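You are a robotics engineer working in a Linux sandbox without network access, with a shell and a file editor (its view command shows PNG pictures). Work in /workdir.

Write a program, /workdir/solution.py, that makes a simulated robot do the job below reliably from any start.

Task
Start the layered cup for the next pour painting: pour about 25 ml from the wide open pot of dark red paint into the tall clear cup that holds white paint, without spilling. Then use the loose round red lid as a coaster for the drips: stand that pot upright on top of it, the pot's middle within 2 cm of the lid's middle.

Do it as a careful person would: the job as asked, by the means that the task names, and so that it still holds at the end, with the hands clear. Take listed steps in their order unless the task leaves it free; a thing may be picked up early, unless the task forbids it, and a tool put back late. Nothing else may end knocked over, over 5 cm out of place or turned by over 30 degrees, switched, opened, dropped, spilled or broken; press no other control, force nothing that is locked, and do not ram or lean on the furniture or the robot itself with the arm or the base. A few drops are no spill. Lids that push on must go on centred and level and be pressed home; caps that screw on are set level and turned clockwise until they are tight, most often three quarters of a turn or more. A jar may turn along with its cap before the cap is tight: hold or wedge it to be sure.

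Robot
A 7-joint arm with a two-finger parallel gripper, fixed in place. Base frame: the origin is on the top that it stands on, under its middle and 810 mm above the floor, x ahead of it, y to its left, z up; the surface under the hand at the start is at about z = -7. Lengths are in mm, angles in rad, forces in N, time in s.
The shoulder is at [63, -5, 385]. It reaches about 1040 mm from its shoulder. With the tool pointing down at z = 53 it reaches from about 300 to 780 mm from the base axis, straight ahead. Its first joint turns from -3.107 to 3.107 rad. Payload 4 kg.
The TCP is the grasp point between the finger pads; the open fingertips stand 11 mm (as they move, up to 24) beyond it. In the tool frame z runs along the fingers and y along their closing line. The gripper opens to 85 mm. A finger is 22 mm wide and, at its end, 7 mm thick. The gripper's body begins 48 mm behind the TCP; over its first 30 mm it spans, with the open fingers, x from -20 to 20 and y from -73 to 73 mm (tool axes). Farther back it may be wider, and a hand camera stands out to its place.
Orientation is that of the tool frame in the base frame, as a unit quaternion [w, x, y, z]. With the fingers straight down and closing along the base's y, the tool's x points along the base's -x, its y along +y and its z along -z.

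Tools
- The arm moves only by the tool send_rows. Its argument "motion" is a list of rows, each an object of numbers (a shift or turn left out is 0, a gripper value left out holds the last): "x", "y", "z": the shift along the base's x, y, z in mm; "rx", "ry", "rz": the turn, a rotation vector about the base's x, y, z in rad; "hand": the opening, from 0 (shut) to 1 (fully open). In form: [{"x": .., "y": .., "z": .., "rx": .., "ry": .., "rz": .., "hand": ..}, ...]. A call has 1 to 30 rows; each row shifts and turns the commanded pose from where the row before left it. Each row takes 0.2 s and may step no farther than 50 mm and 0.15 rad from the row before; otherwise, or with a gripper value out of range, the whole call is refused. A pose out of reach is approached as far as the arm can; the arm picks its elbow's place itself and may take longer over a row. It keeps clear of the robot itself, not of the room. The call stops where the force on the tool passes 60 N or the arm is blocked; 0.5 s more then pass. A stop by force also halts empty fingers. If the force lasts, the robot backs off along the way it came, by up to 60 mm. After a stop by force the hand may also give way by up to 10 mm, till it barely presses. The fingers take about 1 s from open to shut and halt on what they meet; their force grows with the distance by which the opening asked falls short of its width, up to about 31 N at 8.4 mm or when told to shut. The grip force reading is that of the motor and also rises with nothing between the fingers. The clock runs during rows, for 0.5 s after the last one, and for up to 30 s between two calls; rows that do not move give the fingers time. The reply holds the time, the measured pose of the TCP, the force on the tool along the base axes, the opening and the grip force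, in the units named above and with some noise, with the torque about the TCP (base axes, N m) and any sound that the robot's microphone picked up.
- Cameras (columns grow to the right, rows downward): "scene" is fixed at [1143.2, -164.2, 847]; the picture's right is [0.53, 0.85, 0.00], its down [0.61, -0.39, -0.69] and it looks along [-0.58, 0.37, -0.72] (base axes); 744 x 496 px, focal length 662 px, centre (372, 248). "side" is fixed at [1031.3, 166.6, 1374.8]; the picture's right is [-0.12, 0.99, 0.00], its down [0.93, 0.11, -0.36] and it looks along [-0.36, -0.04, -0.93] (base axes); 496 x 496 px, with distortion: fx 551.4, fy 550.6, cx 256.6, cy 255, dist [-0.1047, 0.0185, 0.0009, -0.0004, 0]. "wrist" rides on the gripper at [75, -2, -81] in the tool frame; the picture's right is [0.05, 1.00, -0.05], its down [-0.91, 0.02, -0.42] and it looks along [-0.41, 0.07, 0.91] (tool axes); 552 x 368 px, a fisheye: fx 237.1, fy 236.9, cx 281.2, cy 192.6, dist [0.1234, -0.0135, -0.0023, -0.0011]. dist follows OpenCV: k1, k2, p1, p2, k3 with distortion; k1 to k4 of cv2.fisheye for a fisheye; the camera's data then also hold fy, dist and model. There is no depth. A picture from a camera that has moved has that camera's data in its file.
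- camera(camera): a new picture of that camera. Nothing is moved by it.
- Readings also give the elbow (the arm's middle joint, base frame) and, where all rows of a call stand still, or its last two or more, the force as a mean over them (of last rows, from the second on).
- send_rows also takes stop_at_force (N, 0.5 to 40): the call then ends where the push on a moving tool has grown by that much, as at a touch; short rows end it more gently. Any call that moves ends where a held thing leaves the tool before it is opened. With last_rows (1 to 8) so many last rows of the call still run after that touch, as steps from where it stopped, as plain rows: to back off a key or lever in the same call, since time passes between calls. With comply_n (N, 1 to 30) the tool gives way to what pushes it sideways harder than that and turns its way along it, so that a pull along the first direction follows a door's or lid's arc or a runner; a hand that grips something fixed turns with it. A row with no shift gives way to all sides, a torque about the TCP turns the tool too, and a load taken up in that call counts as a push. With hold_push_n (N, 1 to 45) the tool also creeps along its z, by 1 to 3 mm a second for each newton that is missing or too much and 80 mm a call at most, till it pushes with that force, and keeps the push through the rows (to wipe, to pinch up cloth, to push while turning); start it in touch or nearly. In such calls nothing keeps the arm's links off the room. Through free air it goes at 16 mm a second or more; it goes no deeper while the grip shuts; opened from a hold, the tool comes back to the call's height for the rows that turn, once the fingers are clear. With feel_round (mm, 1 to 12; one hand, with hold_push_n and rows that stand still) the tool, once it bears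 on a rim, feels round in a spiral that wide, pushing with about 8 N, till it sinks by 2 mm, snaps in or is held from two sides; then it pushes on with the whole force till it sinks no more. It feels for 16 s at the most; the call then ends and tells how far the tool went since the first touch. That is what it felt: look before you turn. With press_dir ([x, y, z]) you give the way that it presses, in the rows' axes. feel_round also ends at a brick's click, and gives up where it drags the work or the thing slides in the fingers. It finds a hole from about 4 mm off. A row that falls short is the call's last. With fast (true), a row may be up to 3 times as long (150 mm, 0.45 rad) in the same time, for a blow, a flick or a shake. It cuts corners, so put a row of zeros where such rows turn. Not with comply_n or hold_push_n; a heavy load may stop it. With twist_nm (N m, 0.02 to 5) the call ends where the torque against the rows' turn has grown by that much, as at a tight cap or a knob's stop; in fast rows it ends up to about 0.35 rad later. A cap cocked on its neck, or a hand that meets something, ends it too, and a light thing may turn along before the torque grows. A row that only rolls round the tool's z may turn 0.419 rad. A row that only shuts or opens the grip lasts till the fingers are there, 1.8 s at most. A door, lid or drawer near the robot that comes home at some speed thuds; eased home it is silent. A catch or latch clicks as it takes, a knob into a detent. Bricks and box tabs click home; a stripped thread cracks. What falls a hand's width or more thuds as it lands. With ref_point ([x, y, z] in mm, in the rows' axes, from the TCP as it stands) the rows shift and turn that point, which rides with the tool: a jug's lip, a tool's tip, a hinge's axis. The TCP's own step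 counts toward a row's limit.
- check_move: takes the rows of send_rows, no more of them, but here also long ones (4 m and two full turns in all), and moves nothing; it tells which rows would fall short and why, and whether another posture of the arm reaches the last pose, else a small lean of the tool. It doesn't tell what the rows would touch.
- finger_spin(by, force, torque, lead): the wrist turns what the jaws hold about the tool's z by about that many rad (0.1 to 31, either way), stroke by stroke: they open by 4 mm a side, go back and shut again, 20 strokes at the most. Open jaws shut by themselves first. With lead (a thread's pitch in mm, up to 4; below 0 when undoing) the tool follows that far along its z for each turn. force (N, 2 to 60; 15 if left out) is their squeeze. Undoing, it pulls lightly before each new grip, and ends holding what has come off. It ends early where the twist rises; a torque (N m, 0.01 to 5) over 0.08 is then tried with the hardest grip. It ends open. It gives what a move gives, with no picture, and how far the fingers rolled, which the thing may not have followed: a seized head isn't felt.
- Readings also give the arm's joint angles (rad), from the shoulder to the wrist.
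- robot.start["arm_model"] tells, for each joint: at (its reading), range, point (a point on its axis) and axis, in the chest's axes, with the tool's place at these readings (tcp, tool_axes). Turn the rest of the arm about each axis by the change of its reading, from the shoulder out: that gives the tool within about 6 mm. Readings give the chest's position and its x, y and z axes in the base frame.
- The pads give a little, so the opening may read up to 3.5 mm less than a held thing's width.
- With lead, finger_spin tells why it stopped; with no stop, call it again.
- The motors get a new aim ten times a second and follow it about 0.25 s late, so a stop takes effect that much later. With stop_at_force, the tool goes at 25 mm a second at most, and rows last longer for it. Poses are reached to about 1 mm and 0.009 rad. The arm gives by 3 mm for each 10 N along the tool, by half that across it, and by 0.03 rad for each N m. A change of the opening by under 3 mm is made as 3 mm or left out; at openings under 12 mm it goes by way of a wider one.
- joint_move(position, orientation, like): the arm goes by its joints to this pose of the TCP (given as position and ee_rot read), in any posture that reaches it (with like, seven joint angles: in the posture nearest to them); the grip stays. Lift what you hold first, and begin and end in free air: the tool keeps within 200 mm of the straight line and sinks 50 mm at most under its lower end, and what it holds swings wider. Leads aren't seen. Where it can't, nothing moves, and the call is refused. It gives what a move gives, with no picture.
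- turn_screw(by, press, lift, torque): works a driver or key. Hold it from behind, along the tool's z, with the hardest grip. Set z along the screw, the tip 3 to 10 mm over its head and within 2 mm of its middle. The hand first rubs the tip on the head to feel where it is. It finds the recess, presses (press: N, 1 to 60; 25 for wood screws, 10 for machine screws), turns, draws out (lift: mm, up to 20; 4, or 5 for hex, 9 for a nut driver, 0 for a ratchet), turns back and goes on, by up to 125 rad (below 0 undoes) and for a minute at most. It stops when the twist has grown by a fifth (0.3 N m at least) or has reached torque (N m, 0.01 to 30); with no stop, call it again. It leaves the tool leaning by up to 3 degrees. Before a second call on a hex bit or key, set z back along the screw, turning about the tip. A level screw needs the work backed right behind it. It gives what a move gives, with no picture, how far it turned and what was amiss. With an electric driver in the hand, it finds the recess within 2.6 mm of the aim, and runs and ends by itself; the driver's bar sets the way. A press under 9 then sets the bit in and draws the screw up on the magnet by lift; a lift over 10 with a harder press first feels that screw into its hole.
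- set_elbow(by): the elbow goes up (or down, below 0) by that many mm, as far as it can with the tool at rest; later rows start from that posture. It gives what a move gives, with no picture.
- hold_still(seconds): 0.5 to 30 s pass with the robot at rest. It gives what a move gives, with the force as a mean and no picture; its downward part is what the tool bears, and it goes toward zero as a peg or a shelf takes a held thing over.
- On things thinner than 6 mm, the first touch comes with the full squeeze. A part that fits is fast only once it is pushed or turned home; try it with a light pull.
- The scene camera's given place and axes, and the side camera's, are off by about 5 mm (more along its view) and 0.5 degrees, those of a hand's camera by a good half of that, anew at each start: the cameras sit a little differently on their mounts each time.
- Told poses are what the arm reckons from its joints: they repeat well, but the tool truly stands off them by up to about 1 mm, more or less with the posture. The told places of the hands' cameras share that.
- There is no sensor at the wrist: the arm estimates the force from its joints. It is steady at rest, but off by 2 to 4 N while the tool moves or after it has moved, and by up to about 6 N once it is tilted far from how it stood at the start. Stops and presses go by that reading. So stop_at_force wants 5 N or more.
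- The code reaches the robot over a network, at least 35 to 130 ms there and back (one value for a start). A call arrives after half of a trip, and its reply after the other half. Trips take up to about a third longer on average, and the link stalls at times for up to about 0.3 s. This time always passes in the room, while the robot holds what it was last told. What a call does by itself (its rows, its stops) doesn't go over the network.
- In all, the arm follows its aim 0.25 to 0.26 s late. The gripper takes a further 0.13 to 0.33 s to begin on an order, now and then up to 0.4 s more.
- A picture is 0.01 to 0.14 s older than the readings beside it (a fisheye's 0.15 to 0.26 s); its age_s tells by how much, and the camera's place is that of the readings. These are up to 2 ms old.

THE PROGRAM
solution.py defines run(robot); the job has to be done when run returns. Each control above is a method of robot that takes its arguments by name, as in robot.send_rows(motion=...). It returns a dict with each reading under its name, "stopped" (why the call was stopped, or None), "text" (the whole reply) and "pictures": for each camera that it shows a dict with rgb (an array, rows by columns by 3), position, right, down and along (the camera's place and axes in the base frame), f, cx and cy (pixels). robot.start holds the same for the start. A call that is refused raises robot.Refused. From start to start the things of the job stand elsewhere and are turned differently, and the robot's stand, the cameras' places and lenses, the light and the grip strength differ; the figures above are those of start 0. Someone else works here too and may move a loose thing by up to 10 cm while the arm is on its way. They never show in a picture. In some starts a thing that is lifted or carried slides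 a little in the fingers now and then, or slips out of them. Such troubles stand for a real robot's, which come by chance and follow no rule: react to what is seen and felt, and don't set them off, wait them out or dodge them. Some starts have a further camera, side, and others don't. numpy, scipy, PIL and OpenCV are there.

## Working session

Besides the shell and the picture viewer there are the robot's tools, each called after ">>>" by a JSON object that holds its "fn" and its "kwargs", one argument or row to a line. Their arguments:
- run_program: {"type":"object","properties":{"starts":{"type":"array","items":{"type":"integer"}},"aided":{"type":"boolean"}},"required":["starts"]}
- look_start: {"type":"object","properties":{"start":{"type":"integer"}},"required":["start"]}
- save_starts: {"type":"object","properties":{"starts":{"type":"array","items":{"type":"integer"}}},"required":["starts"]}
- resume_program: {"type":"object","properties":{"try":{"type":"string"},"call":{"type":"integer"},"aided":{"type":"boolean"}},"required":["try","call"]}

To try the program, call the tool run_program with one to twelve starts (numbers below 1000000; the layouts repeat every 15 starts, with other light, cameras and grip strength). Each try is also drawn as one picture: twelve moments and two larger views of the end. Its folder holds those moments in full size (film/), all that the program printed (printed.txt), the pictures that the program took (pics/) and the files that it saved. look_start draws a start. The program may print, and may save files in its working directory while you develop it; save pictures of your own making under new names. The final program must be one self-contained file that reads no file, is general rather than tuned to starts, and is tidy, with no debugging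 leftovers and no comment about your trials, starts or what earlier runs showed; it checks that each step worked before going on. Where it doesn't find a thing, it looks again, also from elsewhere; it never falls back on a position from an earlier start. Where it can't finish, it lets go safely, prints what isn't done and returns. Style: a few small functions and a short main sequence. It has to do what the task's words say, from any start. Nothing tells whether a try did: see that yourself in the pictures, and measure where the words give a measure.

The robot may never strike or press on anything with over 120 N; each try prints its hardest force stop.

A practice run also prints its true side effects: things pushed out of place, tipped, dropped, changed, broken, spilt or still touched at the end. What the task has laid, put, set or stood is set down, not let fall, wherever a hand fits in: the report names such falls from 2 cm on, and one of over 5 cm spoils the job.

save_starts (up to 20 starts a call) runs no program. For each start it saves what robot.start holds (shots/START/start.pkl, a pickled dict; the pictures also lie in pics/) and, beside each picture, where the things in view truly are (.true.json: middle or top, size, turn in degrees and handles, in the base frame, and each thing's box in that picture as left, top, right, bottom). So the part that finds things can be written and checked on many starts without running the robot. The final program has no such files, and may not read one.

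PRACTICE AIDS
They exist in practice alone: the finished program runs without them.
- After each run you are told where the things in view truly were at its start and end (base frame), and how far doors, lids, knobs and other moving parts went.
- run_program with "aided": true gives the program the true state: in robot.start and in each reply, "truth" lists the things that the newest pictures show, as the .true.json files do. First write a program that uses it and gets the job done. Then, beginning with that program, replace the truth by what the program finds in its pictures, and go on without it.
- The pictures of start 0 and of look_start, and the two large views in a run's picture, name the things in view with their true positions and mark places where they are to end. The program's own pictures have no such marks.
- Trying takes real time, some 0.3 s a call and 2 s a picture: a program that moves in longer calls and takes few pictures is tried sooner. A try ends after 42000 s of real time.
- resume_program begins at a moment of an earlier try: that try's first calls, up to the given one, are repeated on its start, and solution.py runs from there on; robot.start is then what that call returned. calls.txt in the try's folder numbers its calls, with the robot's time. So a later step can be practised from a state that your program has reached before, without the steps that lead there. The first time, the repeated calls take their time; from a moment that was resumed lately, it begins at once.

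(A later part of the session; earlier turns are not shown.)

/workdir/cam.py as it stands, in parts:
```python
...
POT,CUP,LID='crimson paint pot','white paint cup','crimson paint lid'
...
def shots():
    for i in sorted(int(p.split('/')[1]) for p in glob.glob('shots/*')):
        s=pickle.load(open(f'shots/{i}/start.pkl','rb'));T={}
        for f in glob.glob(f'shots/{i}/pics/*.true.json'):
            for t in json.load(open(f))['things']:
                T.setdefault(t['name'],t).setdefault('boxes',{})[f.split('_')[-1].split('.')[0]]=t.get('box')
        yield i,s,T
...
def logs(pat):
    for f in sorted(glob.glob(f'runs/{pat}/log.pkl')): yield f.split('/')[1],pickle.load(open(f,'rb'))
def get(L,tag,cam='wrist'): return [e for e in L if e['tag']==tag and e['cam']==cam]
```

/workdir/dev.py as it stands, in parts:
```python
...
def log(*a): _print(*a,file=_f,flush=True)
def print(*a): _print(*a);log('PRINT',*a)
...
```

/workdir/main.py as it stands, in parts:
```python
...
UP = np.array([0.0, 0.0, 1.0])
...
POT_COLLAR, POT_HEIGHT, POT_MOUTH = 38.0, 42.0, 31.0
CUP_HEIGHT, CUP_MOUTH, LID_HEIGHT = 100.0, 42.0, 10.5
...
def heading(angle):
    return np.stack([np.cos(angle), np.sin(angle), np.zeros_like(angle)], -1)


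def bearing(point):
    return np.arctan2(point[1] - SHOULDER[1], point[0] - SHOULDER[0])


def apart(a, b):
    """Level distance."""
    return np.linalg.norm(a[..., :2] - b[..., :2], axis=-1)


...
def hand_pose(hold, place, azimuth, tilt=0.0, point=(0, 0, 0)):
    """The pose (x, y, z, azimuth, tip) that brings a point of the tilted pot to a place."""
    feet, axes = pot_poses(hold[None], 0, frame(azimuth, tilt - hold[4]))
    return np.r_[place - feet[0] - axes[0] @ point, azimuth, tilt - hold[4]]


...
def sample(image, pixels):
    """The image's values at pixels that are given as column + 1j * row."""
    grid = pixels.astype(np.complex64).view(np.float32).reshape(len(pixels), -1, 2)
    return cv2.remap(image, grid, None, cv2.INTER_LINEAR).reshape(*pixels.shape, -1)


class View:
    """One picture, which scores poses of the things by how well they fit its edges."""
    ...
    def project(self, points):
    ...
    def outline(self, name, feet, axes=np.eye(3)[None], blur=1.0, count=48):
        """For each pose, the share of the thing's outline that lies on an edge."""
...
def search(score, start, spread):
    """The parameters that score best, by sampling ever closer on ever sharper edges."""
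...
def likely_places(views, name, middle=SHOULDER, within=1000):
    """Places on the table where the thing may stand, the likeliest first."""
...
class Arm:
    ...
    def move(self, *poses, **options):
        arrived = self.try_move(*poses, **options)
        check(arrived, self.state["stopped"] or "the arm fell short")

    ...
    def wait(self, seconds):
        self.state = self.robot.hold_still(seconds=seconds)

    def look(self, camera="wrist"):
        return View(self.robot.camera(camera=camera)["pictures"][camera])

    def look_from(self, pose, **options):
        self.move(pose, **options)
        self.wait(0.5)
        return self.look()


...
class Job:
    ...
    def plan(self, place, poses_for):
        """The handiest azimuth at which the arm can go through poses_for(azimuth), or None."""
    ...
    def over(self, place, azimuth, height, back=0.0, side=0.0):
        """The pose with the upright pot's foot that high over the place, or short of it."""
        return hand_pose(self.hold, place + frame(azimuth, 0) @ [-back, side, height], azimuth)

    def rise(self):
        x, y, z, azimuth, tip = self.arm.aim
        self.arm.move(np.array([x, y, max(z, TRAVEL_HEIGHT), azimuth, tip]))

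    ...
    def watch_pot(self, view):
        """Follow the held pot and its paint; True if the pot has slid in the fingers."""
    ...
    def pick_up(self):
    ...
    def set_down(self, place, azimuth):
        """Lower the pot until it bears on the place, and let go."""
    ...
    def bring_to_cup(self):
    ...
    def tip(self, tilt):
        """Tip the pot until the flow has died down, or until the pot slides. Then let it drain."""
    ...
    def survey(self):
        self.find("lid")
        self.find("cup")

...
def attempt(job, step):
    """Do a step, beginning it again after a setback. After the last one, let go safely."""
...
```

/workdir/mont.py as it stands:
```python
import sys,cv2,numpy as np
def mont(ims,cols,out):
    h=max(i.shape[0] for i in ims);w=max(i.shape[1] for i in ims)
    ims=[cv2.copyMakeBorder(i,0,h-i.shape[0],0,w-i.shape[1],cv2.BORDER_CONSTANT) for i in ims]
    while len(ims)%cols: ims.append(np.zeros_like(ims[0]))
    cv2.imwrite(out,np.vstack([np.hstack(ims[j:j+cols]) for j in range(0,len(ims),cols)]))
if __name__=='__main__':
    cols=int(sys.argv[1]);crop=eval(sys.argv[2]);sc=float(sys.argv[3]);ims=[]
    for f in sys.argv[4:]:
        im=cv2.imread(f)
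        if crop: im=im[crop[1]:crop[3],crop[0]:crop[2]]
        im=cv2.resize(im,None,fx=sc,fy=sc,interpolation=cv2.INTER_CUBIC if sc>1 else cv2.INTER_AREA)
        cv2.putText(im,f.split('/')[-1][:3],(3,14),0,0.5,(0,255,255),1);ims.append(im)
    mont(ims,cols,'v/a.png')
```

View /workdir/runs/014_start21/film.png

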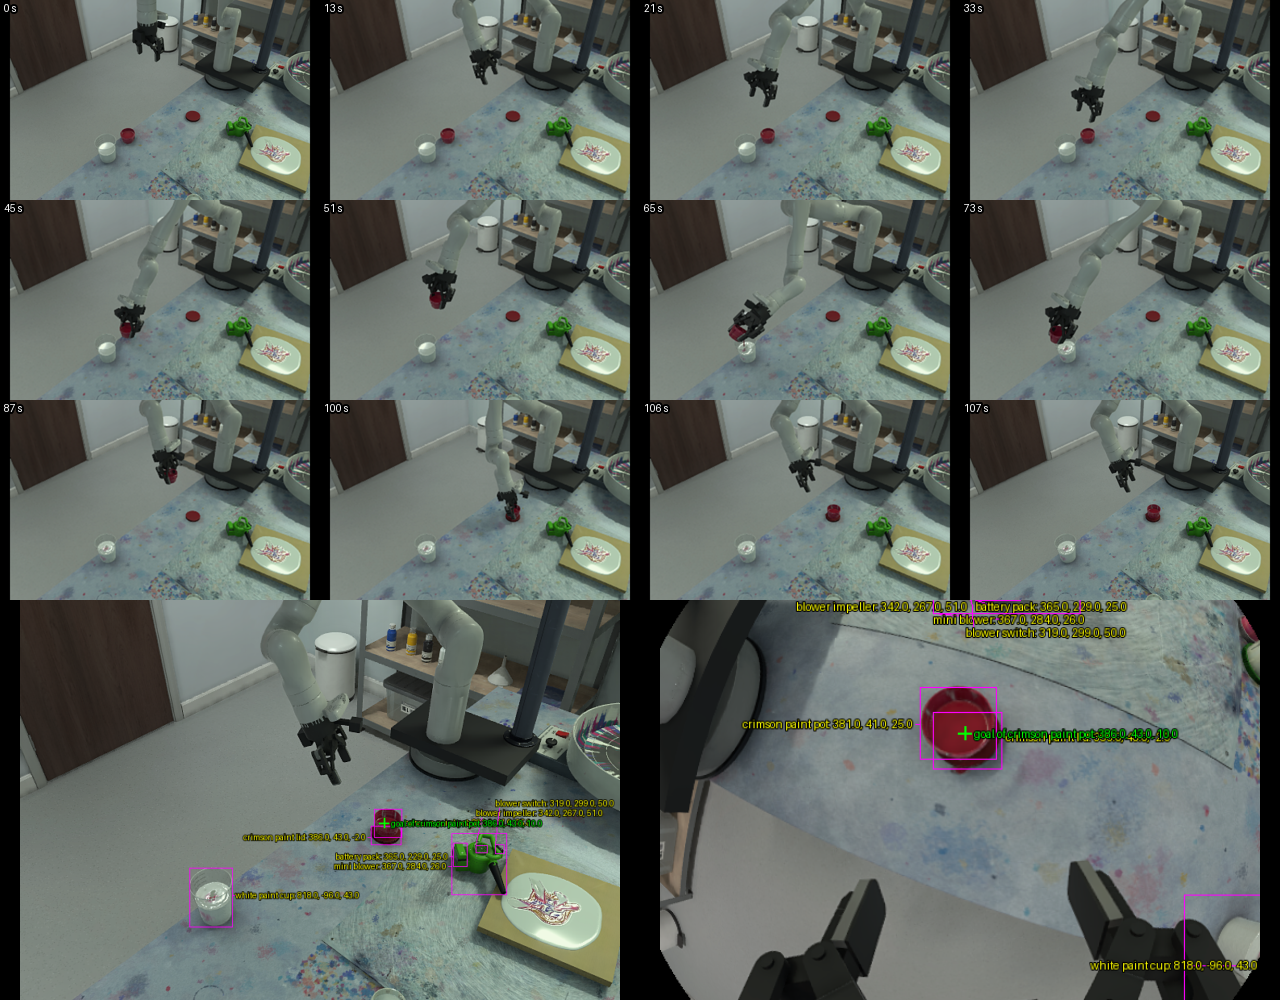

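```bash
cd /workdir && python - <<'E'
from cam import *
from mont import mont
for i,s,T in shots():
    for n,t in T.items():
        if 'scale' in n: print(i,t)
    if i==500097:
        for n,t in T.items(): print('   ',n,t['centre'],t.get('size'))
ims=[]
for r,L in logs('01[34]*'):
    best=None
    for j,e in enumerate(L):
        t=[t for t in e['truth'] if t['name']=='kitchen scale']
        if t and e['cam']=='wrist':
            d=np.linalg.norm(np.array(t[0]['centre'])-e['pic']['position'])
            if best is None or d<best[0]: best=(d,j,t[0],e)
    if best: print(r,best[:3]);ims.append(best[3]['pic']['rgb'][...,::-1])
mont(ims[:6],3,'v/a.png')
E
```

```text
500097 {'name': 'kitchen scale', 'centre': [139.0, -258.0, 2.0], 'size': [170.0, 220.0, 18.0], 'yaw': -177.0, 'tilt': 0, 'foot_top_z': [-7.0, 11.0], 'box': [182, -64, 358, 50], 'boxes': {'wrist': [182, -64, 358, 50], 'side': [325, 132, 387, 207], 'scene': [291, 126, 374, 180]}}
500097 {'name': 'kitchen scale tare button', 'centre': [81.0, -174.0, 12.0], 'handles': [[81.0, -174.0, 14.0]], 'moves': 'slides', 'axis': [0.0, 0.0, -1.0], 'now': -0.0, 'shut_open': [0.0, 2.0], 'box': [324, -55, 338, -43], 'boxes': {'wrist': [324, -55, 338, -43], 'side': [374, 192, 380, 199], 'scene': None}}
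    crimson paint pot [567.0, -82.0, 14.0] [64.0, 62.0, 42.0]
    white paint cup [350.0, 62.0, 43.0] [84.0, 82.0, 100.0]
    crimson paint lid [866.0, -27.0, -1.0] [71.0, 71.0, 11.0]
    mixing cup [294.0, -370.0, 36.0] [74.0, 72.0, 85.0]
    thin white paint pot [470.0, -331.0, 19.0] [62.0, 61.0, 46.0]
    stir stick [210.0, -441.0, 73.0] [18.0, 2.0, 150.0]
    thin white paint lid [470.0, -331.0, -1.0] [70.0, 70.0, 11.0]
    magenta paint pot [484.0, -396.0, 19.0] [48.0, 46.0, 46.0]
    kitchen scale [139.0, -258.0, 2.0] [170.0, 220.0, 18.0]
    magenta paint lid [484.0, -396.0, -1.0] [54.0, 53.0, 11.0]
    gold paint pot [476.0, -475.0, 20.0] [46.0, 45.0, 48.0]
    stick holder [158.0, -435.0, 16.0] [150.0, 60.0, 45.0]
    kitchen scale tare button [81.0, -174.0, 12.0] None
500099 {'name': 'kitchen scale', 'centre': [261.0, -112.0, 1.0], 'size': [170.0, 220.0, 18.0], 'yaw': -133.0, 'tilt': 0, 'foot_top_z': [-8.0, 10.0], 'box': [87, -85, 249, 88], 'boxes': {'wrist': [87, -85, 249, 88], 'side': [100, 87, 203, 168], 'scene': [609, 339, 700, 467]}}
013_start15 (np.float64(338.589869901626), 31, {'name': 'kitchen scale', 'centre': [1085.0, 345.0, -1.0], 'size': [170.0, 220.0, 18.0], 'yaw': 4.0, 'tilt': 0, 'foot_top_z': [-10.0, 8.0]})
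013_start18 (np.float64(501.56496089738965), 3, {'name': 'kitchen scale', 'centre': [218.0, -137.0, 0.0], 'size': [170.0, 220.0, 18.0], 'yaw': -136.0, 'tilt': 0, 'foot_top_z': [-9.0, 9.0]})
013_start19 (np.float64(397.6542845236299), 16, {'name': 'kitchen scale', 'centre': [210.0, -166.0, 6.0], 'size': [170.0, 220.0, 18.0], 'yaw': -139.0, 'tilt': 0, 'foot_top_z': [-3.0, 15.0]})
014_start19 (np.float64(412.88830208665394), 13, {'name': 'kitchen scale', 'centre': [210.0, -166.0, 6.0], 'size': [170.0, 220.0, 18.0], 'yaw': -139.0, 'tilt': 0, 'foot_top_z': [-3.0, 15.0]})
014_start20 (np.float64(421.1169552511511), 13, {'name': 'kitchen scale', 'centre': [85.0, -239.0, 7.0], 'size': [170.0, 220.0, 18.0], 'yaw': 178.0, 'tilt': 0, 'foot_top_z': [-2.0, 16.0]})
014_start21 (np.float64(479.07054804068264), 18, {'name': 'kitchen scale', 'centre': [1084.0, 253.0, 2.0], 'size': [170.0, 220.0, 18.0], 'yaw': 1.0, 'tilt': 0, 'foot_top_z': [-7.0, 11.0]})
014_start23 (np.float64(433.5465949583736), 21, {'name': 'kitchen scale', 'centre': [1091.0, 268.0, 2.0], 'size': [170.0, 220.0, 18.0], 'yaw': -6.0, 'tilt': 0, 'foot_top_z': [-7.0, 11.0]})
014_start26 (np.float64(388.0116621958675), 14, {'name': 'kitchen scale', 'centre': [1097.0, 312.0, 8.0], 'size': [170.0, 220.0, 18.0], 'yaw': -9.0, 'tilt': 0, 'foot_top_z': [-1.0, 17.0]})
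014_start27 (np.float64(413.44218459175164), 13, {'name': 'kitchen scale', 'centre': [139.0, -258.0, 2.0], 'size': [170.0, 220.0, 18.0], 'yaw': -177.0, 'tilt': 0, 'foot_top_z': [-7.0, 11.0]})
014_start28 (np.float64(406.44769651210964), 14, {'name': 'kitchen scale', 'centre': [1072.0, 239.0, 4.0], 'size': [170.0, 220.0, 18.0], 'yaw': -19.0, 'tilt': 0, 'foot_top_z': [-5.0, 13.0]})
014_start29 (np.float64(504.01044632031187), 13, {'name': 'kitchen scale', 'centre': [261.0, -112.0, 1.0], 'size': [170.0, 220.0, 18.0], 'yaw': -133.0, 'tilt': 0, 'foot_top_z': [-8.0, 10.0]})
014_start31 (np.float64(354.36699902784403), 22, {'name': 'kitchen scale', 'centre': [976.0, -428.0, 3.0], 'size': [170.0, 220.0, 18.0], 'yaw': -28.0, 'tilt': 0, 'foot_top_z': [-6.0, 12.0]})
```

View /workdir/v/a.png

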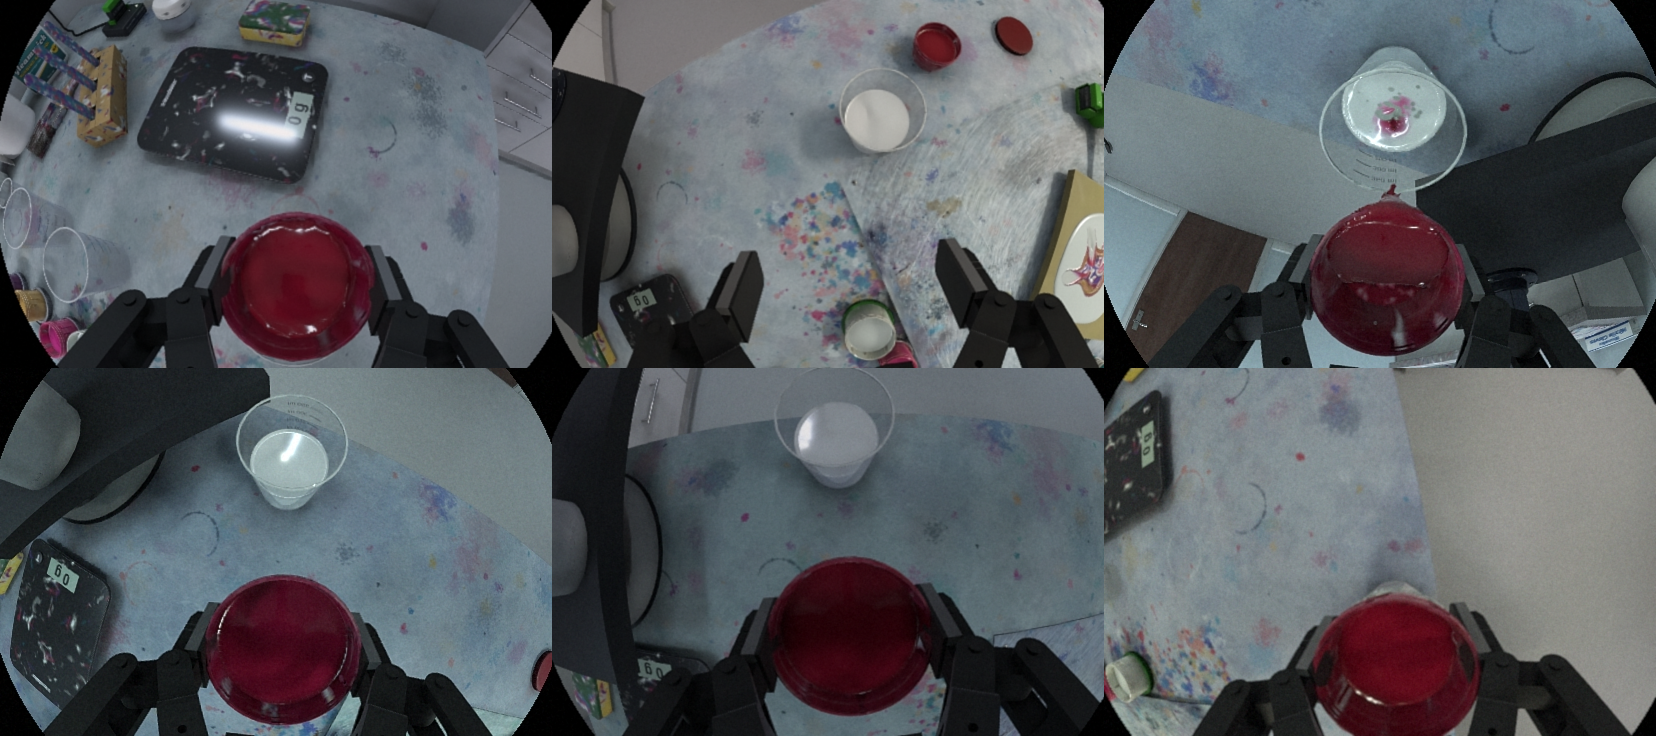

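```bash
cd /workdir && cat > weigh.py <<'E'

SCALES={(307,415):(261,-112),(350,62):(139,-258),(181,207):(210,-166),(334,75):(85,-239)}
def _over_cup(self, tilt, azimuth=None, back=0.0):
    cup=self.places["cup"];azimuth = self.arm.aim[3] if azimuth is None else azimuth;way=self.way
    lip = cup + (8 * way - back) * heading(azimuth);lip[2] = self.table + CUP_HEIGHT + 28 + POT_HEIGHT * np.cos(tilt)
    return hand_pose(self.hold, lip, azimuth, way * tilt, (way * POT_MOUTH, 0, POT_HEIGHT))
Job.over_cup=_over_cup
def _run(robot):
    job=Job(robot);job.survey();cup=job.places['cup'];job.table=job.places['lid'][2]
    k=min(SCALES,key=lambda k:apart(np.array(k),cup));job.way=-1 if k==(307,415) else 1
    S=np.r_[SCALES[k],job.table+18];S+=35*heading(bearing(S))
    def weigh():
        if not job.holding: job.pick_up()
        job.rise()
        az=job.plan(S,lambda a:[job.over(S,a,h) for h in (180,0)])
        mid=np.r_[380,-60,S[2]]
        job.arm.move(job.over(mid,(az+job.arm.aim[3])/2,190))
        job.watch_pot(job.arm.look_from(job.over(S,az,180)))
        job.set_down(S,az);job.arm.wait(3);job.arm.look(tag='weigh');job.arm.look('scene',tag='weigh')
    def empty():
        if not job.holding: job.pick_up()
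        job.bring_to_cup();job.arm.look(tag='cuplevel');job.tip(np.radians(64))
    for step in (weigh,job.pour,weigh,empty,weigh): attempt(job,step)
E
cat main.py dev.py weigh.py > solution.py
```

```text
(no output)
```

>>> {"fn": "run_program", "kwargs": {
  "starts": [29,27,19],
  "aided": true
}}

```text
start 29: the program ran to its end; ended at 242 s after 198 calls; force stops 0; side effects: none; picture: runs/015_start29/film.png
truly, at the start (base frame, mm): crimson paint pot middle [403.0, 391.0, 13.0], turned -44.0 degrees; white paint cup middle [307.0, 415.0, 42.0], turned 145.0 degrees; crimson paint lid middle [553.0, 551.0, -2.0], turned -167.0 degrees; thin white paint pot middle [513.0, 72.0, 18.0], turned -1.0 degrees; thin white paint lid middle [513.0, 72.0, -3.0], turned -1.0 degrees; magenta paint pot middle [571.0, 40.0, 18.0], turned 163.0 degrees; mixing cup middle [429.0, -63.0, 35.0], turned -127.0 degrees; magenta paint lid middle [571.0, 40.0, -3.0], turned 163.0 degrees; gold paint pot middle [626.0, -17.0, 19.0], turned 149.0 degrees; mixing cup middle [507.0, -124.0, 35.0], turned -132.0 degrees; gold paint lid middle [625.0, -17.0, -3.0], turned 149.0 degrees
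truly, at the end (base frame, mm): crimson paint pot middle [290.0, -128.0, 31.0], turned -74.0 degrees; white paint cup middle [307.0, 415.0, 42.0], turned 145.0 degrees; crimson paint lid middle [553.0, 551.0, -2.0], turned -167.0 degrees; stir stick middle [427.0, -201.0, 72.0], turned -111.0 degrees; kitchen scale middle [261.0, -112.0, 1.0], turned -133.0 degrees; stir stick middle [408.0, -249.0, 72.0], turned -111.0 degrees; mixing cup middle [429.0, -63.0, 35.0], turned -127.0 degrees; stir stick middle [390.0, -296.0, 72.0], turned -111.0 degrees; kitchen scale tare button middle [160.0, -93.0, 11.0], slid to -0.0 (shut 0.0, open 2.0); stick holder middle [399.0, -245.0, 15.0], turned -111.0 degrees; mixing cup middle [507.0, -124.0, 35.0], turned -132.0 degrees; dial middle [214.0, -353.0, 40.0], turned to 0.0 degrees (shut 0.0, open 355.0); sponge middle [125.0, -272.0, 8.0]; kitchen timer middle [214.0, -353.0, 9.0], turned -141.0 degrees; paint brush middle [475.0, -335.0, 0.0], turned 47.0 degrees; thin white paint pot middle [513.0, 72.0, 18.0], turned -1.0 degrees
truly, parts that move: blower impeller turns from 0 (shut) to 360 (open) degrees: -0 at the start, -0 to -0 on the way, -0 at the end; blower switch turns from 8 (shut) to -8 (open) degrees: 8 at the start, 8 to 8 on the way, 8 at the end; kitchen scale tare button slides from 0 (shut) to 2 (open) mm: -0 at the start, -0 to -0 on the way, -0 at the end; dial turns from 0 (shut) to 355 (open) degrees: 0 at the start, 0 to 0 on the way, 0 at the end
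Poured about 24 of 25 ml.

start 27: the program ran to its end; ended at 251 s after 199 calls; force stops 0; side effects: none; picture: runs/015_start27/film.png
truly, at the start (base frame, mm): crimson paint pot middle [567.0, -82.0, 14.0], turned -179.0 degrees; white paint cup middle [350.0, 62.0, 43.0], turned 88.0 degrees; crimson paint lid middle [866.0, -27.0, -1.0], turned -153.0 degrees
truly, at the end (base frame, mm): crimson paint pot middle [147.0, -289.0, 32.0], turned -108.0 degrees; white paint cup middle [350.0, 62.0, 43.0], turned 88.0 degrees; crimson paint lid middle [866.0, -27.0, -1.0], turned -153.0 degrees; kitchen scale middle [139.0, -258.0, 2.0], turned -177.0 degrees; stir stick middle [159.0, -445.0, 73.0], turned -176.0 degrees; stir stick middle [108.0, -449.0, 73.0], turned -176.0 degrees; stir stick middle [210.0, -441.0, 73.0], turned -176.0 degrees; kitchen scale tare button middle [81.0, -174.0, 12.0], slid to -0.0 (shut 0.0, open 2.0); stick holder middle [158.0, -435.0, 16.0], turned -176.0 degrees; mixing cup middle [294.0, -370.0, 36.0], turned -105.0 degrees; dial middle [0.0, -425.0, 41.0], turned to 0.0 degrees (shut 0.0, open 355.0); sponge middle [-28.0, -280.0, 9.0]; kitchen timer middle [0.0, -425.0, 10.0], turned 152.0 degrees; paint brush middle [150.0, -542.0, 2.0], turned -10.0 degrees; mixing cup middle [373.0, -451.0, 36.0], turned -139.0 degrees; spare battery pack middle [-33.0, -546.0, 39.0], turned 180.0 degrees
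truly, parts that move: blower impeller turns from 0 (shut) to 360 (open) degrees: -0 at the start, -0 to -0 on the way, -0 at the end; blower switch turns from 8 (shut) to -8 (open) degrees: 8 at the start, 8 to 8 on the way, 8 at the end; kitchen scale tare button slides from 0 (shut) to 2 (open) mm: -0 at the start, -0 to -0 on the way, -0 at the end; dial turns from 0 (shut) to 355 (open) degrees: 0 at the start, 0 to 0 on the way, 0 at the end
Poured about 21 of 25 ml.

start 19: the program ran to its end; ended at 295 s after 245 calls; force stops 0; side effects: none; picture: runs/015_start19/film.png
truly, at the start (base frame, mm): crimson paint pot middle [385.0, 308.0, 19.0], turned -13.0 degrees; white paint cup middle [181.0, 207.0, 47.0], turned -135.0 degrees; crimson paint lid middle [627.0, 486.0, 3.0], turned 172.0 degrees
truly, at the end (base frame, mm): crimson paint pot middle [235.0, -193.0, 37.0], turned -1.0 degrees; white paint cup middle [181.0, 207.0, 47.0], turned -135.0 degrees; crimson paint lid middle [627.0, 486.0, 3.0], turned 172.0 degrees; kitchen scale middle [210.0, -166.0, 6.0], turned -139.0 degrees; stir stick middle [399.0, -245.0, 77.0], turned -100.0 degrees; stir stick middle [409.0, -195.0, 77.0], turned -100.0 degrees; stir stick middle [390.0, -295.0, 77.0], turned -100.0 degrees; kitchen scale tare button middle [112.0, -137.0, 16.0], slid to -0.0 (shut 0.0, open 2.0); stick holder middle [390.0, -243.0, 20.0], turned -100.0 degrees; dial middle [105.0, -352.0, 45.0], turned to 0.0 degrees (shut 0.0, open 355.0); sponge middle [67.0, -248.0, 14.0]; mixing cup middle [424.0, -86.0, 40.0], turned -90.0 degrees; kitchen timer middle [105.0, -352.0, 15.0], turned -130.0 degrees; mixing cup middle [494.0, -159.0, 40.0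], turned -133.0 degrees; paint brush middle [390.0, -380.0, 6.0], turned 7.0 degrees; spare battery pack middle [269.0, -485.0, 43.0], turned -140.0 degrees
truly, parts that move: blower impeller turns from 0 (shut) to 360 (open) degrees: -0 at the start, -0 to -0 on the way, -0 at the end; blower switch turns from 8 (shut) to -8 (open) degrees: 8 at the start, 8 to 8 on the way, 8 at the end; kitchen scale tare button slides from 0 (shut) to 2 (open) mm: -0 at the start, -0 to -0 on the way, -0 at the end; dial turns from 0 (shut) to 355 (open) degrees: 0 at the start, 0 to 0 on the way, 0 at the end; rubbing alcohol bottle trigger turns from 0 (shut) to 20 (open) degrees: -0 at the start, -0 to -0 on the way, -0 at the end
Setback: the pot is not where it was
Poured about 24 of 25 ml.
```

```bash
cd /workdir && cat > t33.py <<'E'
from cam import *;from mont import mont;import sys
ims=[]
for r,L in logs(sys.argv[1]):
    for e in get(L,'weigh'): ims.append(e['pic']['rgb'][...,::-1])
mont(ims,3,'v/a.png')
E
python t33.py '015*'; for d in runs/015_*; do echo "== $d"; grep -E 'SLID|TIP|cannot|PRINT' $d/log.txt | cut -c1-170;done; grep -B6 Setback runs/015_start19/log.txt | cut -c1-150
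```

```text
== runs/015_start19
PRINT Setback: the pot is not where it was
TIP 48.4 goal 17.4 [27.9 27.7 28.  28.3 28.5 27.8 27.6 28.2]
TIPPED True [17.6 17.7 17.6] missing 0.6
PRINT Poured about 24 of 25 ml.
TIP 64.0 goal 17.4 [17.6 17.7 17.6 18.6 18.9 18.5 18.5 17.4 17.9]
TIPPED True [8.2 8.  8. ] missing -21.5
== runs/015_start27
TIP 48.2 goal 17.5 [28.  28.  28.1 24.2 28.2 28.4 28.1 28. ]
TIPPED True [18.9 19.1 19.1] missing 4.0
PRINT Poured about 21 of 25 ml.
TIP 64.0 goal 17.5 [18.9 19.1 19.1 19.1 19.2 19.1 19.  19.  19.1]
TIPPED True [8.6 8.6 8.8] missing -20.5
== runs/015_start29
TIP 49.3 goal 16.9 [27.3 27.5 28.  28.6 27.2 28.6 27.4 27.6]
TIPPED True [17.1 17.2 17.2] missing 0.7
PRINT Poured about 24 of 25 ml.
TIP 64.0 goal 16.9 [17.1 17.2 17.2 17.  18.2 17.8 16.9 17.3 18.1]
TIPPED True [10.9 11.1 10.9] missing -14.0
plan [ 103.57 -350.68    8.94] 90
  move [ 102.58 -350.8   165.94    0.12    0.  ] err [ 0.6 -0.7  0.3] [-1.836, 0.613, -0.047, 2.077, -0.6, 0.709, 2.433] 84.7 85.8  
confirmed pot [ 102.75 -350.83   -0.98] 0.61
  move [ 101.75 -350.96   76.02    0.12    0.  ] err [ 0.9 -0.6 -0.6] [-1.899, 0.853, -0.134, 2.087, -0.712, 0.469, 2.613] 84.7 88.8  
confirmed pot [ 103.38 -351.36    3.26] 0.52
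  move [ 102.39 -351.48   30.26    0.12    0.  ] err [ 1.4 -0.7 -0.6] [-1.943, 0.986, -0.197, 2.063, -0.737, 0.356, 2.672] 84.7 93.0  
PRINT Setback: the pot is not where it was
```

View /workdir/v/a.png

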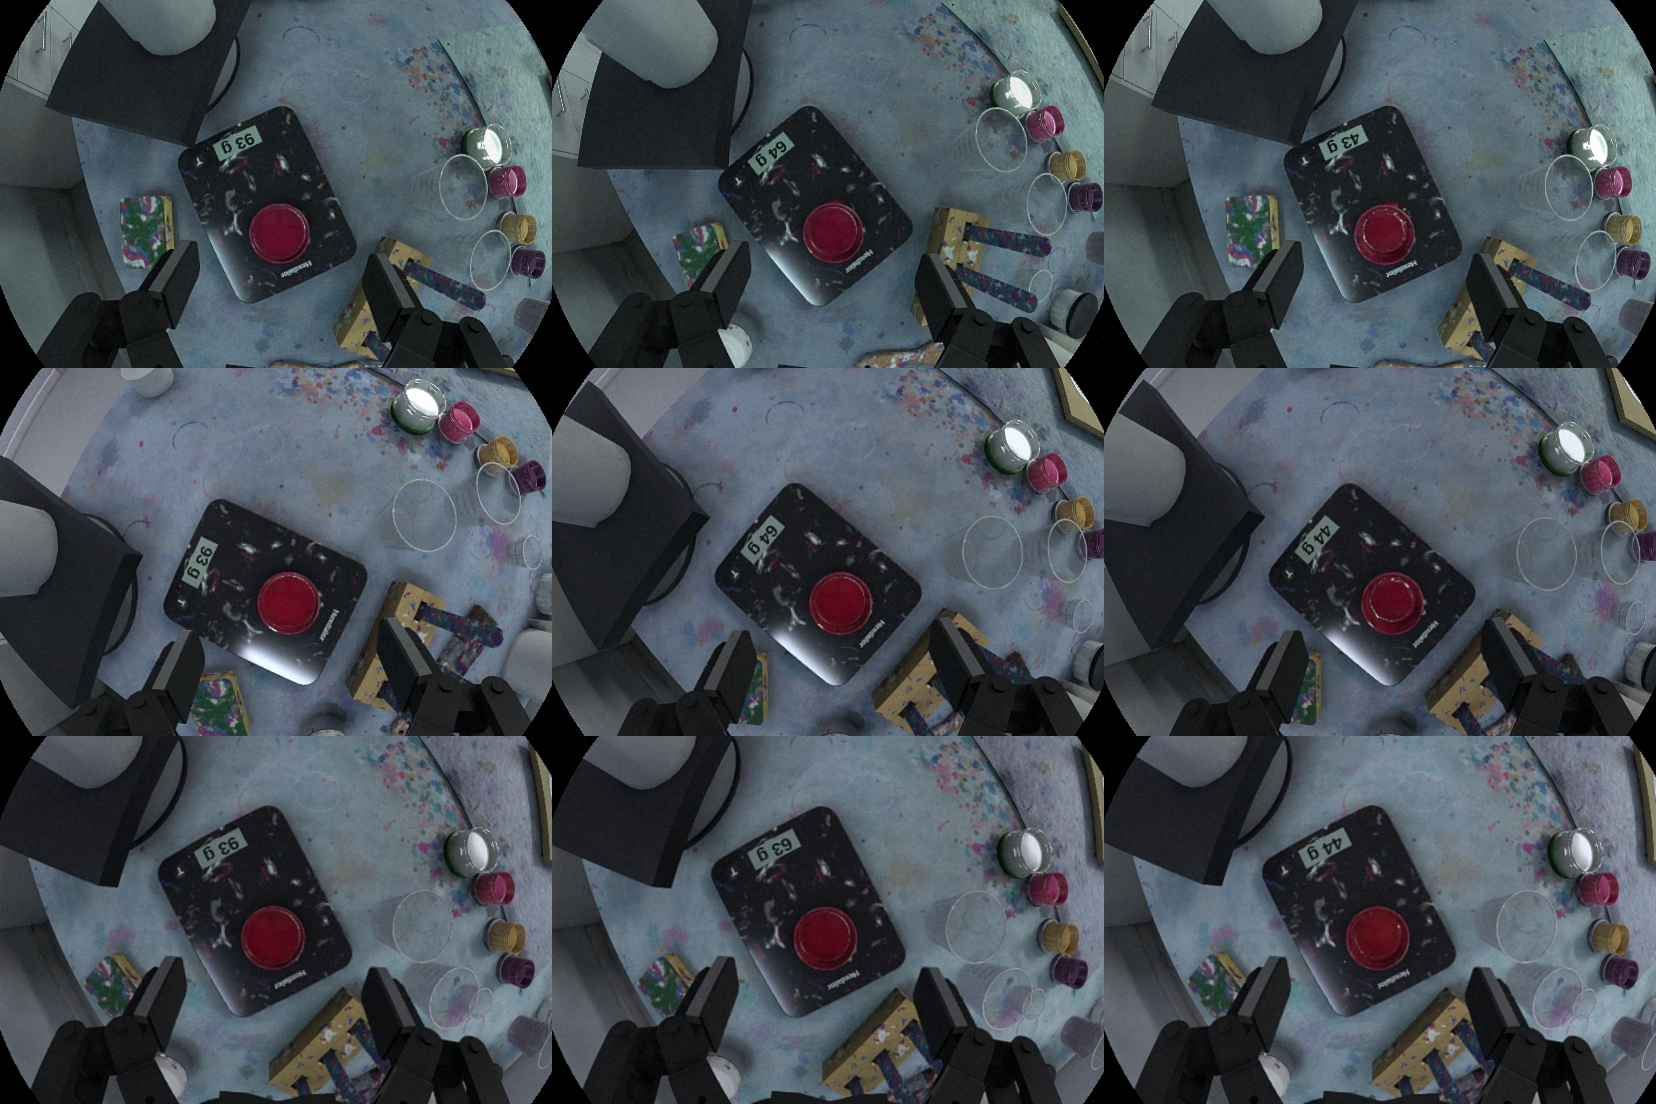

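```bash
cd /workdir && grep -nE 'identify|found|plan' runs/015_start19/log.txt | sed -n 8,40p; python - <<'E'
from cam import *;from mont import mont
for r,L in logs('015_start19'):
    print([(j,e['tag'],e.get('t')) for j,e in enumerate(L)][10:30])
    ims=[e['pic']['rgb'][...,::-1] for e in L if 75<e.get('t',0)<94 and e['cam']=='wrist']
    mont(ims[-6:],3,'v/a.png')
E
```

```text
14:  identify [384.15 308.84  -1.4    1.  ] 0.86
15:found pot [384.15 308.84  -1.4 ]
16:plan [384.15 308.84  -1.4 ] 60
28:plan [ 233.47 -191.97   16.76] 150
35:plan [ 233.47 -191.97   16.76] 105
38:  identify [ 234.11 -190.18   17.76    1.  ] 0.86
39:plan [ 232. -228.   -6.] 105
42:  identify [ 234.15 -190.4    16.39    1.01] 0.85
43:  identify [ 103.57 -350.68    8.94    0.97] 0.55
44:found pot [ 103.57 -350.68    8.94]
45:plan [ 103.57 -350.68    8.94] 90
53:plan [ 103.57 -350.68    8.94] 90
56:  identify [ 104.72 -350.48    2.15    1.  ] 0.54
57:plan [ 232. -228.   -6.] 105
60:  identify [ 234.32 -189.75   15.17    1.01] 0.85
61:found pot [ 234.32 -189.75   15.17]
62:plan [ 234.32 -189.75   15.17] 135
73:plan [179.65 206.84  -2.78] 105
77:  identify [179.86 207.05  -2.59   1.  ] 0.83
78:found cup [179.86 207.05  -2.59]
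79:plan [179.86 207.05  -2.59] 90
103:plan [ 233.47 -191.97   16.76] 135
110:plan [ 233.47 -191.97   16.76] 105
113:  identify [ 234.77 -192.72   16.13    1.  ] 0.86
114:plan [ 232. -232.   -6.] 105
117:  identify [ 234.96 -192.23   13.93    1.01] 0.85
118:found pot [ 234.96 -192.23   13.93]
119:plan [ 234.96 -192.23   13.93] 135
130:plan [179.86 207.05  -2.59] 105
134:  identify [180.32 207.02   1.19   1.02] 0.83
135:found cup [180.32 207.02   1.19]
136:plan [180.32 207.02   1.19] 90
159:plan [ 233.47 -191.97   16.76] 150
[(10, 'pick_up', 46.1), (11, '', 55.5), (12, 'weigh', 69.2), (13, 'weigh', 69.2), (14, 'find_pot', 73.1), (15, 'find_pot', 76.0), (16, 'guesses', 76.0), (17, 'guesses', 76.0), (18, 'find_pot', 80.0), (19, 'find_pot', 83.0), (20, 'pick_up', 86.9), (21, 'pick_up', 89.9), (22, 'pick_up', 95.2), (23, 'find_pot', 104.0), (24, 'find_pot', 106.9), (25, 'guesses', 106.9), (26, 'guesses', 106.9), (27, 'find_pot', 111.8), (28, 'find_pot', 114.8), (29, 'pick_up', 118.5)]
```

View /workdir/v/a.png

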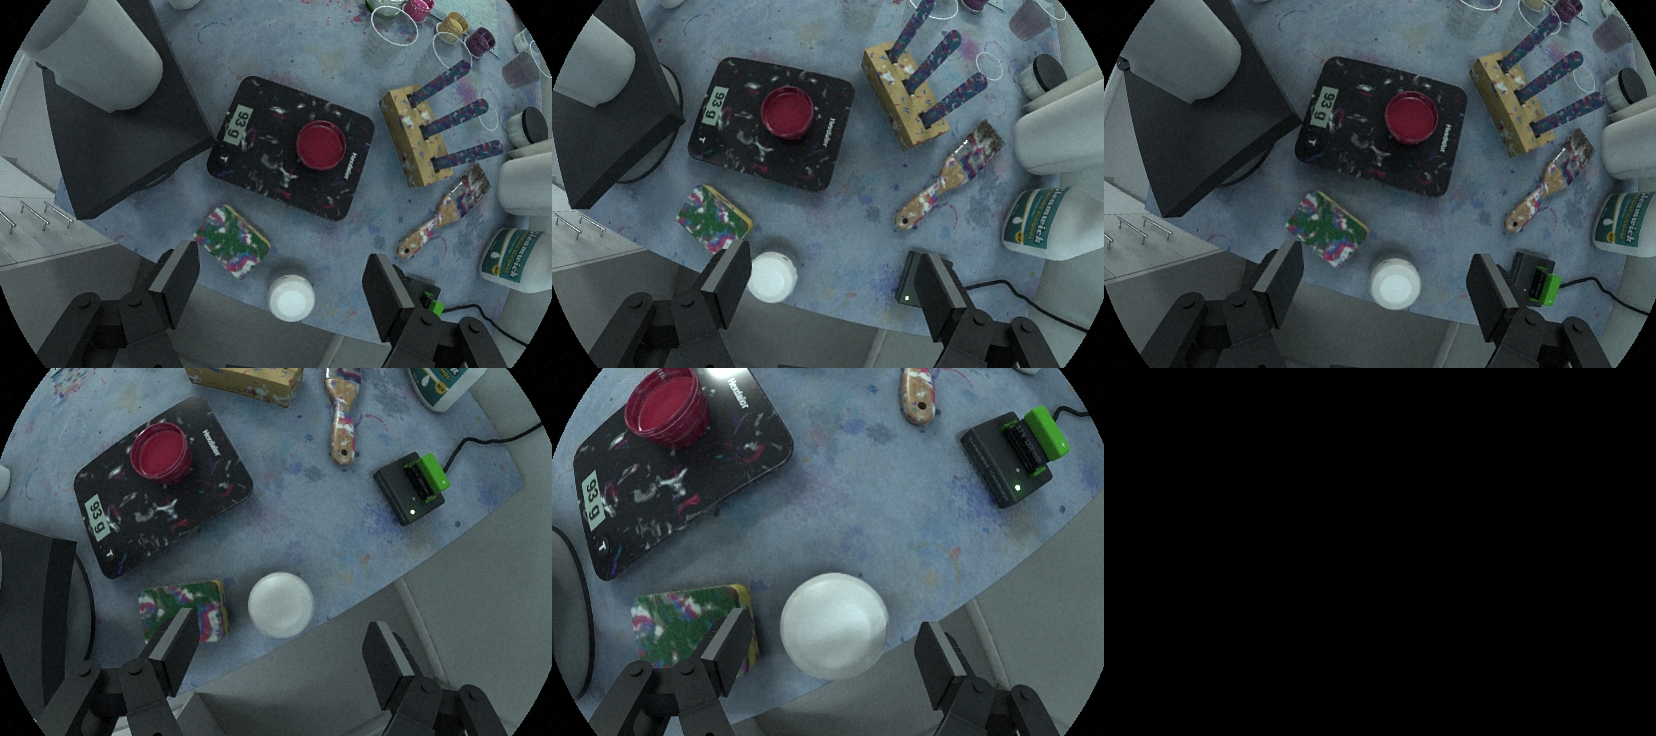

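```bash
cd /workdir && cat > t34.py <<'E'
from cam import logs,tr,foot,POT,CUP,LID,pickle
from main import *
from multiprocessing import Pool
import glob
N={'pot':POT,'cup':CUP,'lid':LID}
def one(f):
    L=pickle.load(open(f,'rb'));out=[];T={}
    for e in L:
        for t in e['truth']: T.setdefault(t['name'],t)
    j=0
    while j<len(L)-1:
        if L[j]['tag'][:4]=='find' and L[j+1]['tag']==L[j]['tag']:
            V=[View(e['pic']) for e in L[j:j+2]]
            for e in L[j:j+2]:
                for t in e['truth']: T[t['name']]=t
            for n in N:
                def score(tries, blur):
                    axes = tries[:, 3, None, None] * np.eye(3)
                    return np.mean([view.outline(n, tries[:, :3], axes, blur) for view in V], 0)
                for p in likely_places(V,n,V[0].eye,330)[:3]:
                    q,fit=search(score,[*p,1],[5,5,10,.04])
                    near=min(T.values(),key=lambda t:apart(np.array(t['centre']),q))
                    h={'pot':28,'lid':10.5,'cup':56}[n]
                    P=q[:3]+h*UP+18*heading(np.arange(12)*np.pi/6)
                    c=np.median(np.concatenate([sample(v.rgb,v.project(P[None]))[0] for v in V]),0)
                    out.append((f.split('/')[1],j,n,L[j]['tag'][5:]==n,near['name'] if apart(np.array(near['centre']),q)<15 else '-',fit,q,c))
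            j+=1
        j+=1
    return out
if __name__=='__main__':
    R=sum(Pool(2).map(one,sorted(glob.glob('runs/01[345]*/log.pkl'))),[]);pickle.dump(R,open('ident.pkl','wb'))
E
time OMP_NUM_THREADS=1 OPENBLAS_NUM_THREADS=1 python t34.py; cat > t35.py <<'E'
from cam import *
R=pickle.load(open('ident.pkl','rb'))
for n,N in {'pot':POT,'cup':CUP,'lid':LID}.items():
    red=lambda c:(c[0]-c[1])/(c[0]+c[1])
    G=[r for r in R if r[2]==n and r[3] and r[4]==N]
    print(n,len(G),'fit',np.sort([r[5] for r in G])[:6],'scale',np.percentile([r[6][3] for r in G],[0,100]).round(3).tolist(),'z',np.percentile([r[6][2] for r in G],[0,100]),'red',np.percentile([red(r[7]) for r in G],[0,5,100]),'R',np.percentile([r[7][0] for r in G],[0,100]))
    B=sorted([r for r in R if r[2]==n and r[4]!=N],key=lambda r:-r[5])
    for r in B[:9]: print('   ',r[0],r[1],r[4],round(r[5],2),r[6],red(r[7]).round(2),r[7][0].round(2))
E
python t35.py
```

```text
pot 29 fit [0.82 0.83 0.83 0.84 0.84 0.84] scale [0.986, 1.021] z [-9.33 17.72] red [0.57 0.59 0.69] R [0.56 0.91]
    013_start15 33 crimson paint lid 0.87 [370.39  90.22 -31.11   1.06] 0.55 0.68
    013_start15 0 crimson paint lid 0.87 [370.46  89.78 -33.62   1.07] 0.56 0.66
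    013_start24 23 crimson paint lid 0.87 [359.63  85.7  -35.79   1.06] 0.53 0.71
    014_start27 24 crimson paint lid 0.87 [865.9  -26.41 -32.45   1.07] 0.47 0.63
    014_start27 0 crimson paint lid 0.86 [865.85 -26.48 -32.94   1.07] 0.5 0.63
    015_start19 0 crimson paint lid 0.86 [625.52 486.16 -31.59   1.06] 0.49 0.66
    014_start19 24 crimson paint lid 0.86 [625.72 486.26 -32.66   1.07] 0.45 0.66
    015_start27 0 crimson paint lid 0.86 [866.06 -26.41 -33.72   1.07] 0.49 0.63
    013_start19 24 crimson paint lid 0.86 [626.01 486.54 -31.3    1.06] 0.44 0.67
cup 41 fit [0.76 0.76 0.76 0.76 0.76 0.76] scale [0.983, 1.015] z [-13.63   4.63] red [-0.01  0.    0.05] R [0.94 1.19]
    015_start19 50 dial 0.86 [ 103.43 -351.67    7.55    0.8 ] 0.02 1.49
    015_start19 14 dial 0.86 [ 103.58 -351.04    9.6     0.8 ] 0.02 1.49
    015_start19 54 dial 0.82 [ 103.6  -351.34    5.47    0.82] 0.03 1.56
    015_start19 14 crimson paint pot 0.81 [ 233.91 -190.28   11.96    0.88] 0.6 0.67
    015_start19 27 dial 0.8 [ 103.88 -350.92    7.22    0.81] 0.03 1.56
    015_start19 50 crimson paint pot 0.8 [ 234.98 -192.62    8.59    0.89] 0.58 0.63
    015_start19 18 dial 0.79 [ 104.16 -350.63    8.39    0.81] 0.03 1.55
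    015_start19 18 crimson paint pot 0.76 [ 234.38 -190.27   11.79    0.87] 0.57 0.68
    015_start19 54 crimson paint pot 0.75 [ 234.94 -192.36   10.28    0.87] 0.55 0.62
lid 35 fit [0.83 0.83 0.84 0.84 0.84 0.85] scale [0.985, 0.996] z [-9.37  5.56] red [0.43 0.43 0.55] R [0.51 0.71]
    013_start15 4 crimson paint pot 0.86 [711.16 -25.85  27.95   0.92] 0.67 0.68
    014_start19 4 crimson paint pot 0.86 [383.95 309.25  28.42   0.92] 0.63 0.69
    014_start17 4 crimson paint pot 0.86 [431.8  -89.71  25.47   0.92] 0.67 0.66
    015_start27 4 crimson paint pot 0.86 [567.75 -81.5   28.66   0.92] 0.7 0.69
    014_start27 4 crimson paint pot 0.86 [567.61 -81.59  28.12   0.92] 0.68 0.67
    014_start17 0 crimson paint pot 0.86 [431.6  -89.64  26.05   0.92] 0.69 0.63
    015_start19 4 crimson paint pot 0.86 [383.78 309.46  27.51   0.93] 0.64 0.69
    015_start27 37 crimson paint pot 0.86 [ 149.44 -291.83   45.47    0.93] 0.64 0.62
    015_start19 50 crimson paint pot 0.85 [ 235.01 -192.45   46.46    0.93] 0.6 0.66
real	0m39.810s
user	1m15.992s
sys	0m1.755s
```

```bash
cd /workdir && python - <<'E'
from cam import *
R=pickle.load(open('ident.pkl','rb'))
for n,N in {'pot':POT,'cup':CUP,'lid':LID}.items():
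    red=lambda c:(c[0]-c[1])/(c[0]+c[1])
    B=sorted([r for r in R if r[2]==n and r[4]!=N and abs(r[6][3]-1)<.056 and abs(r[6][2]+6)<32],key=lambda r:-r[5]);print(n)
    for r in B[:8]: print('   ',r[0],r[1],r[4],round(r[5],2),r[6],red(r[7]).round(2),r[7][0].round(2))
    G=sorted([r for r in R if r[2]==n and r[4]==N and not r[3]],key=lambda r:r[5]);print('  off-centre true',len(G),np.percentile([r[5] for r in G],[0,10,50]),np.percentile([r[6][3] for r in G],[0,5,95,100]))
E
```

```text
pot
    014_start17 4 crimson paint lid 0.77 [360.87  -9.11 -28.01   1.02] 0.5 0.59
    014_start31 4 crimson paint lid 0.69 [ 282.08 -195.96  -27.01    0.99] 0.46 0.58
    014_start25 4 crimson paint lid 0.67 [233.95 260.68 -21.66   0.95] 0.39 0.57
    013_start24 4 crimson paint lid 0.67 [358.5   82.37 -23.51   0.97] 0.39 0.6
    014_start22 4 crimson paint lid 0.66 [382.09  65.56 -18.05   0.97] 0.31 0.69
    015_start19 14 dial 0.6 [ 103.42 -350.79   10.91    0.95] 0.03 1.55
    015_start19 50 dial 0.59 [ 103.57 -350.85   11.19    0.95] 0.03 1.54
    015_start19 54 dial 0.58 [ 103.45 -351.23    8.07    0.97] 0.03 1.57
  off-centre true 36 [0.39 0.49 0.67] [0.84 0.86 1.01 1.01]
cup
    014_start25 11 crimson paint lid 0.5 [231.43 261.91  -1.95   1.05] 0.03 0.72
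    014_start23 4 crimson paint lid 0.48 [360.38  46.47  -5.25   1.05] -0.01 0.73
    014_start25 2 crimson paint lid 0.46 [232.19 261.68  -1.02   1.05] 0.03 0.72
    015_start27 37 - 0.45 [ 293.51 -578.92  -11.19    0.95] -0.02 0.95
    015_start19 4 crimson paint lid 0.45 [626.76 485.73   1.74   1.03] -0.01 0.76
    014_start19 4 crimson paint lid 0.44 [626.27 485.63   2.13   1.03] -0.01 0.76
    014_start19 4 - 0.44 [665.66 290.9  -18.4    0.96] -0.01 0.85
    015_start19 4 - 0.44 [668.54 290.96 -22.27   0.96] -0.02 0.84
  off-centre true 27 [0.47 0.61 0.78] [0.98 0.99 1.03 1.04]
lid
    014_start31 0 crimson paint pot 0.78 [ 448.   -288.84   15.87    0.94] 0.63 0.59
    014_start22 0 crimson paint pot 0.73 [558.04 -17.81  21.19   0.95] 0.69 0.64
    014_start21 0 - 0.66 [ 707.96 -102.82    6.97    0.99] 0.63 0.68
    014_start25 2 crimson paint pot 0.65 [385.73 277.52  13.27   0.95] 0.54 0.56
    014_start28 2 crimson paint pot 0.55 [ 610.46 -111.75   17.12    0.96] 0.57 0.61
    015_start19 2 crimson paint pot 0.54 [391.61 314.77  15.52   0.99] 0.57 0.66
    014_start19 2 crimson paint pot 0.53 [392.83 316.61  12.33   1.01] 0.56 0.64
    014_start23 0 crimson paint pot 0.48 [ 557.36 -100.63   13.51    0.97] 0.59 0.61
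  off-centre true 31 [0.39 0.47 0.78] [0.92 0.93 0.98 1.  ]
```

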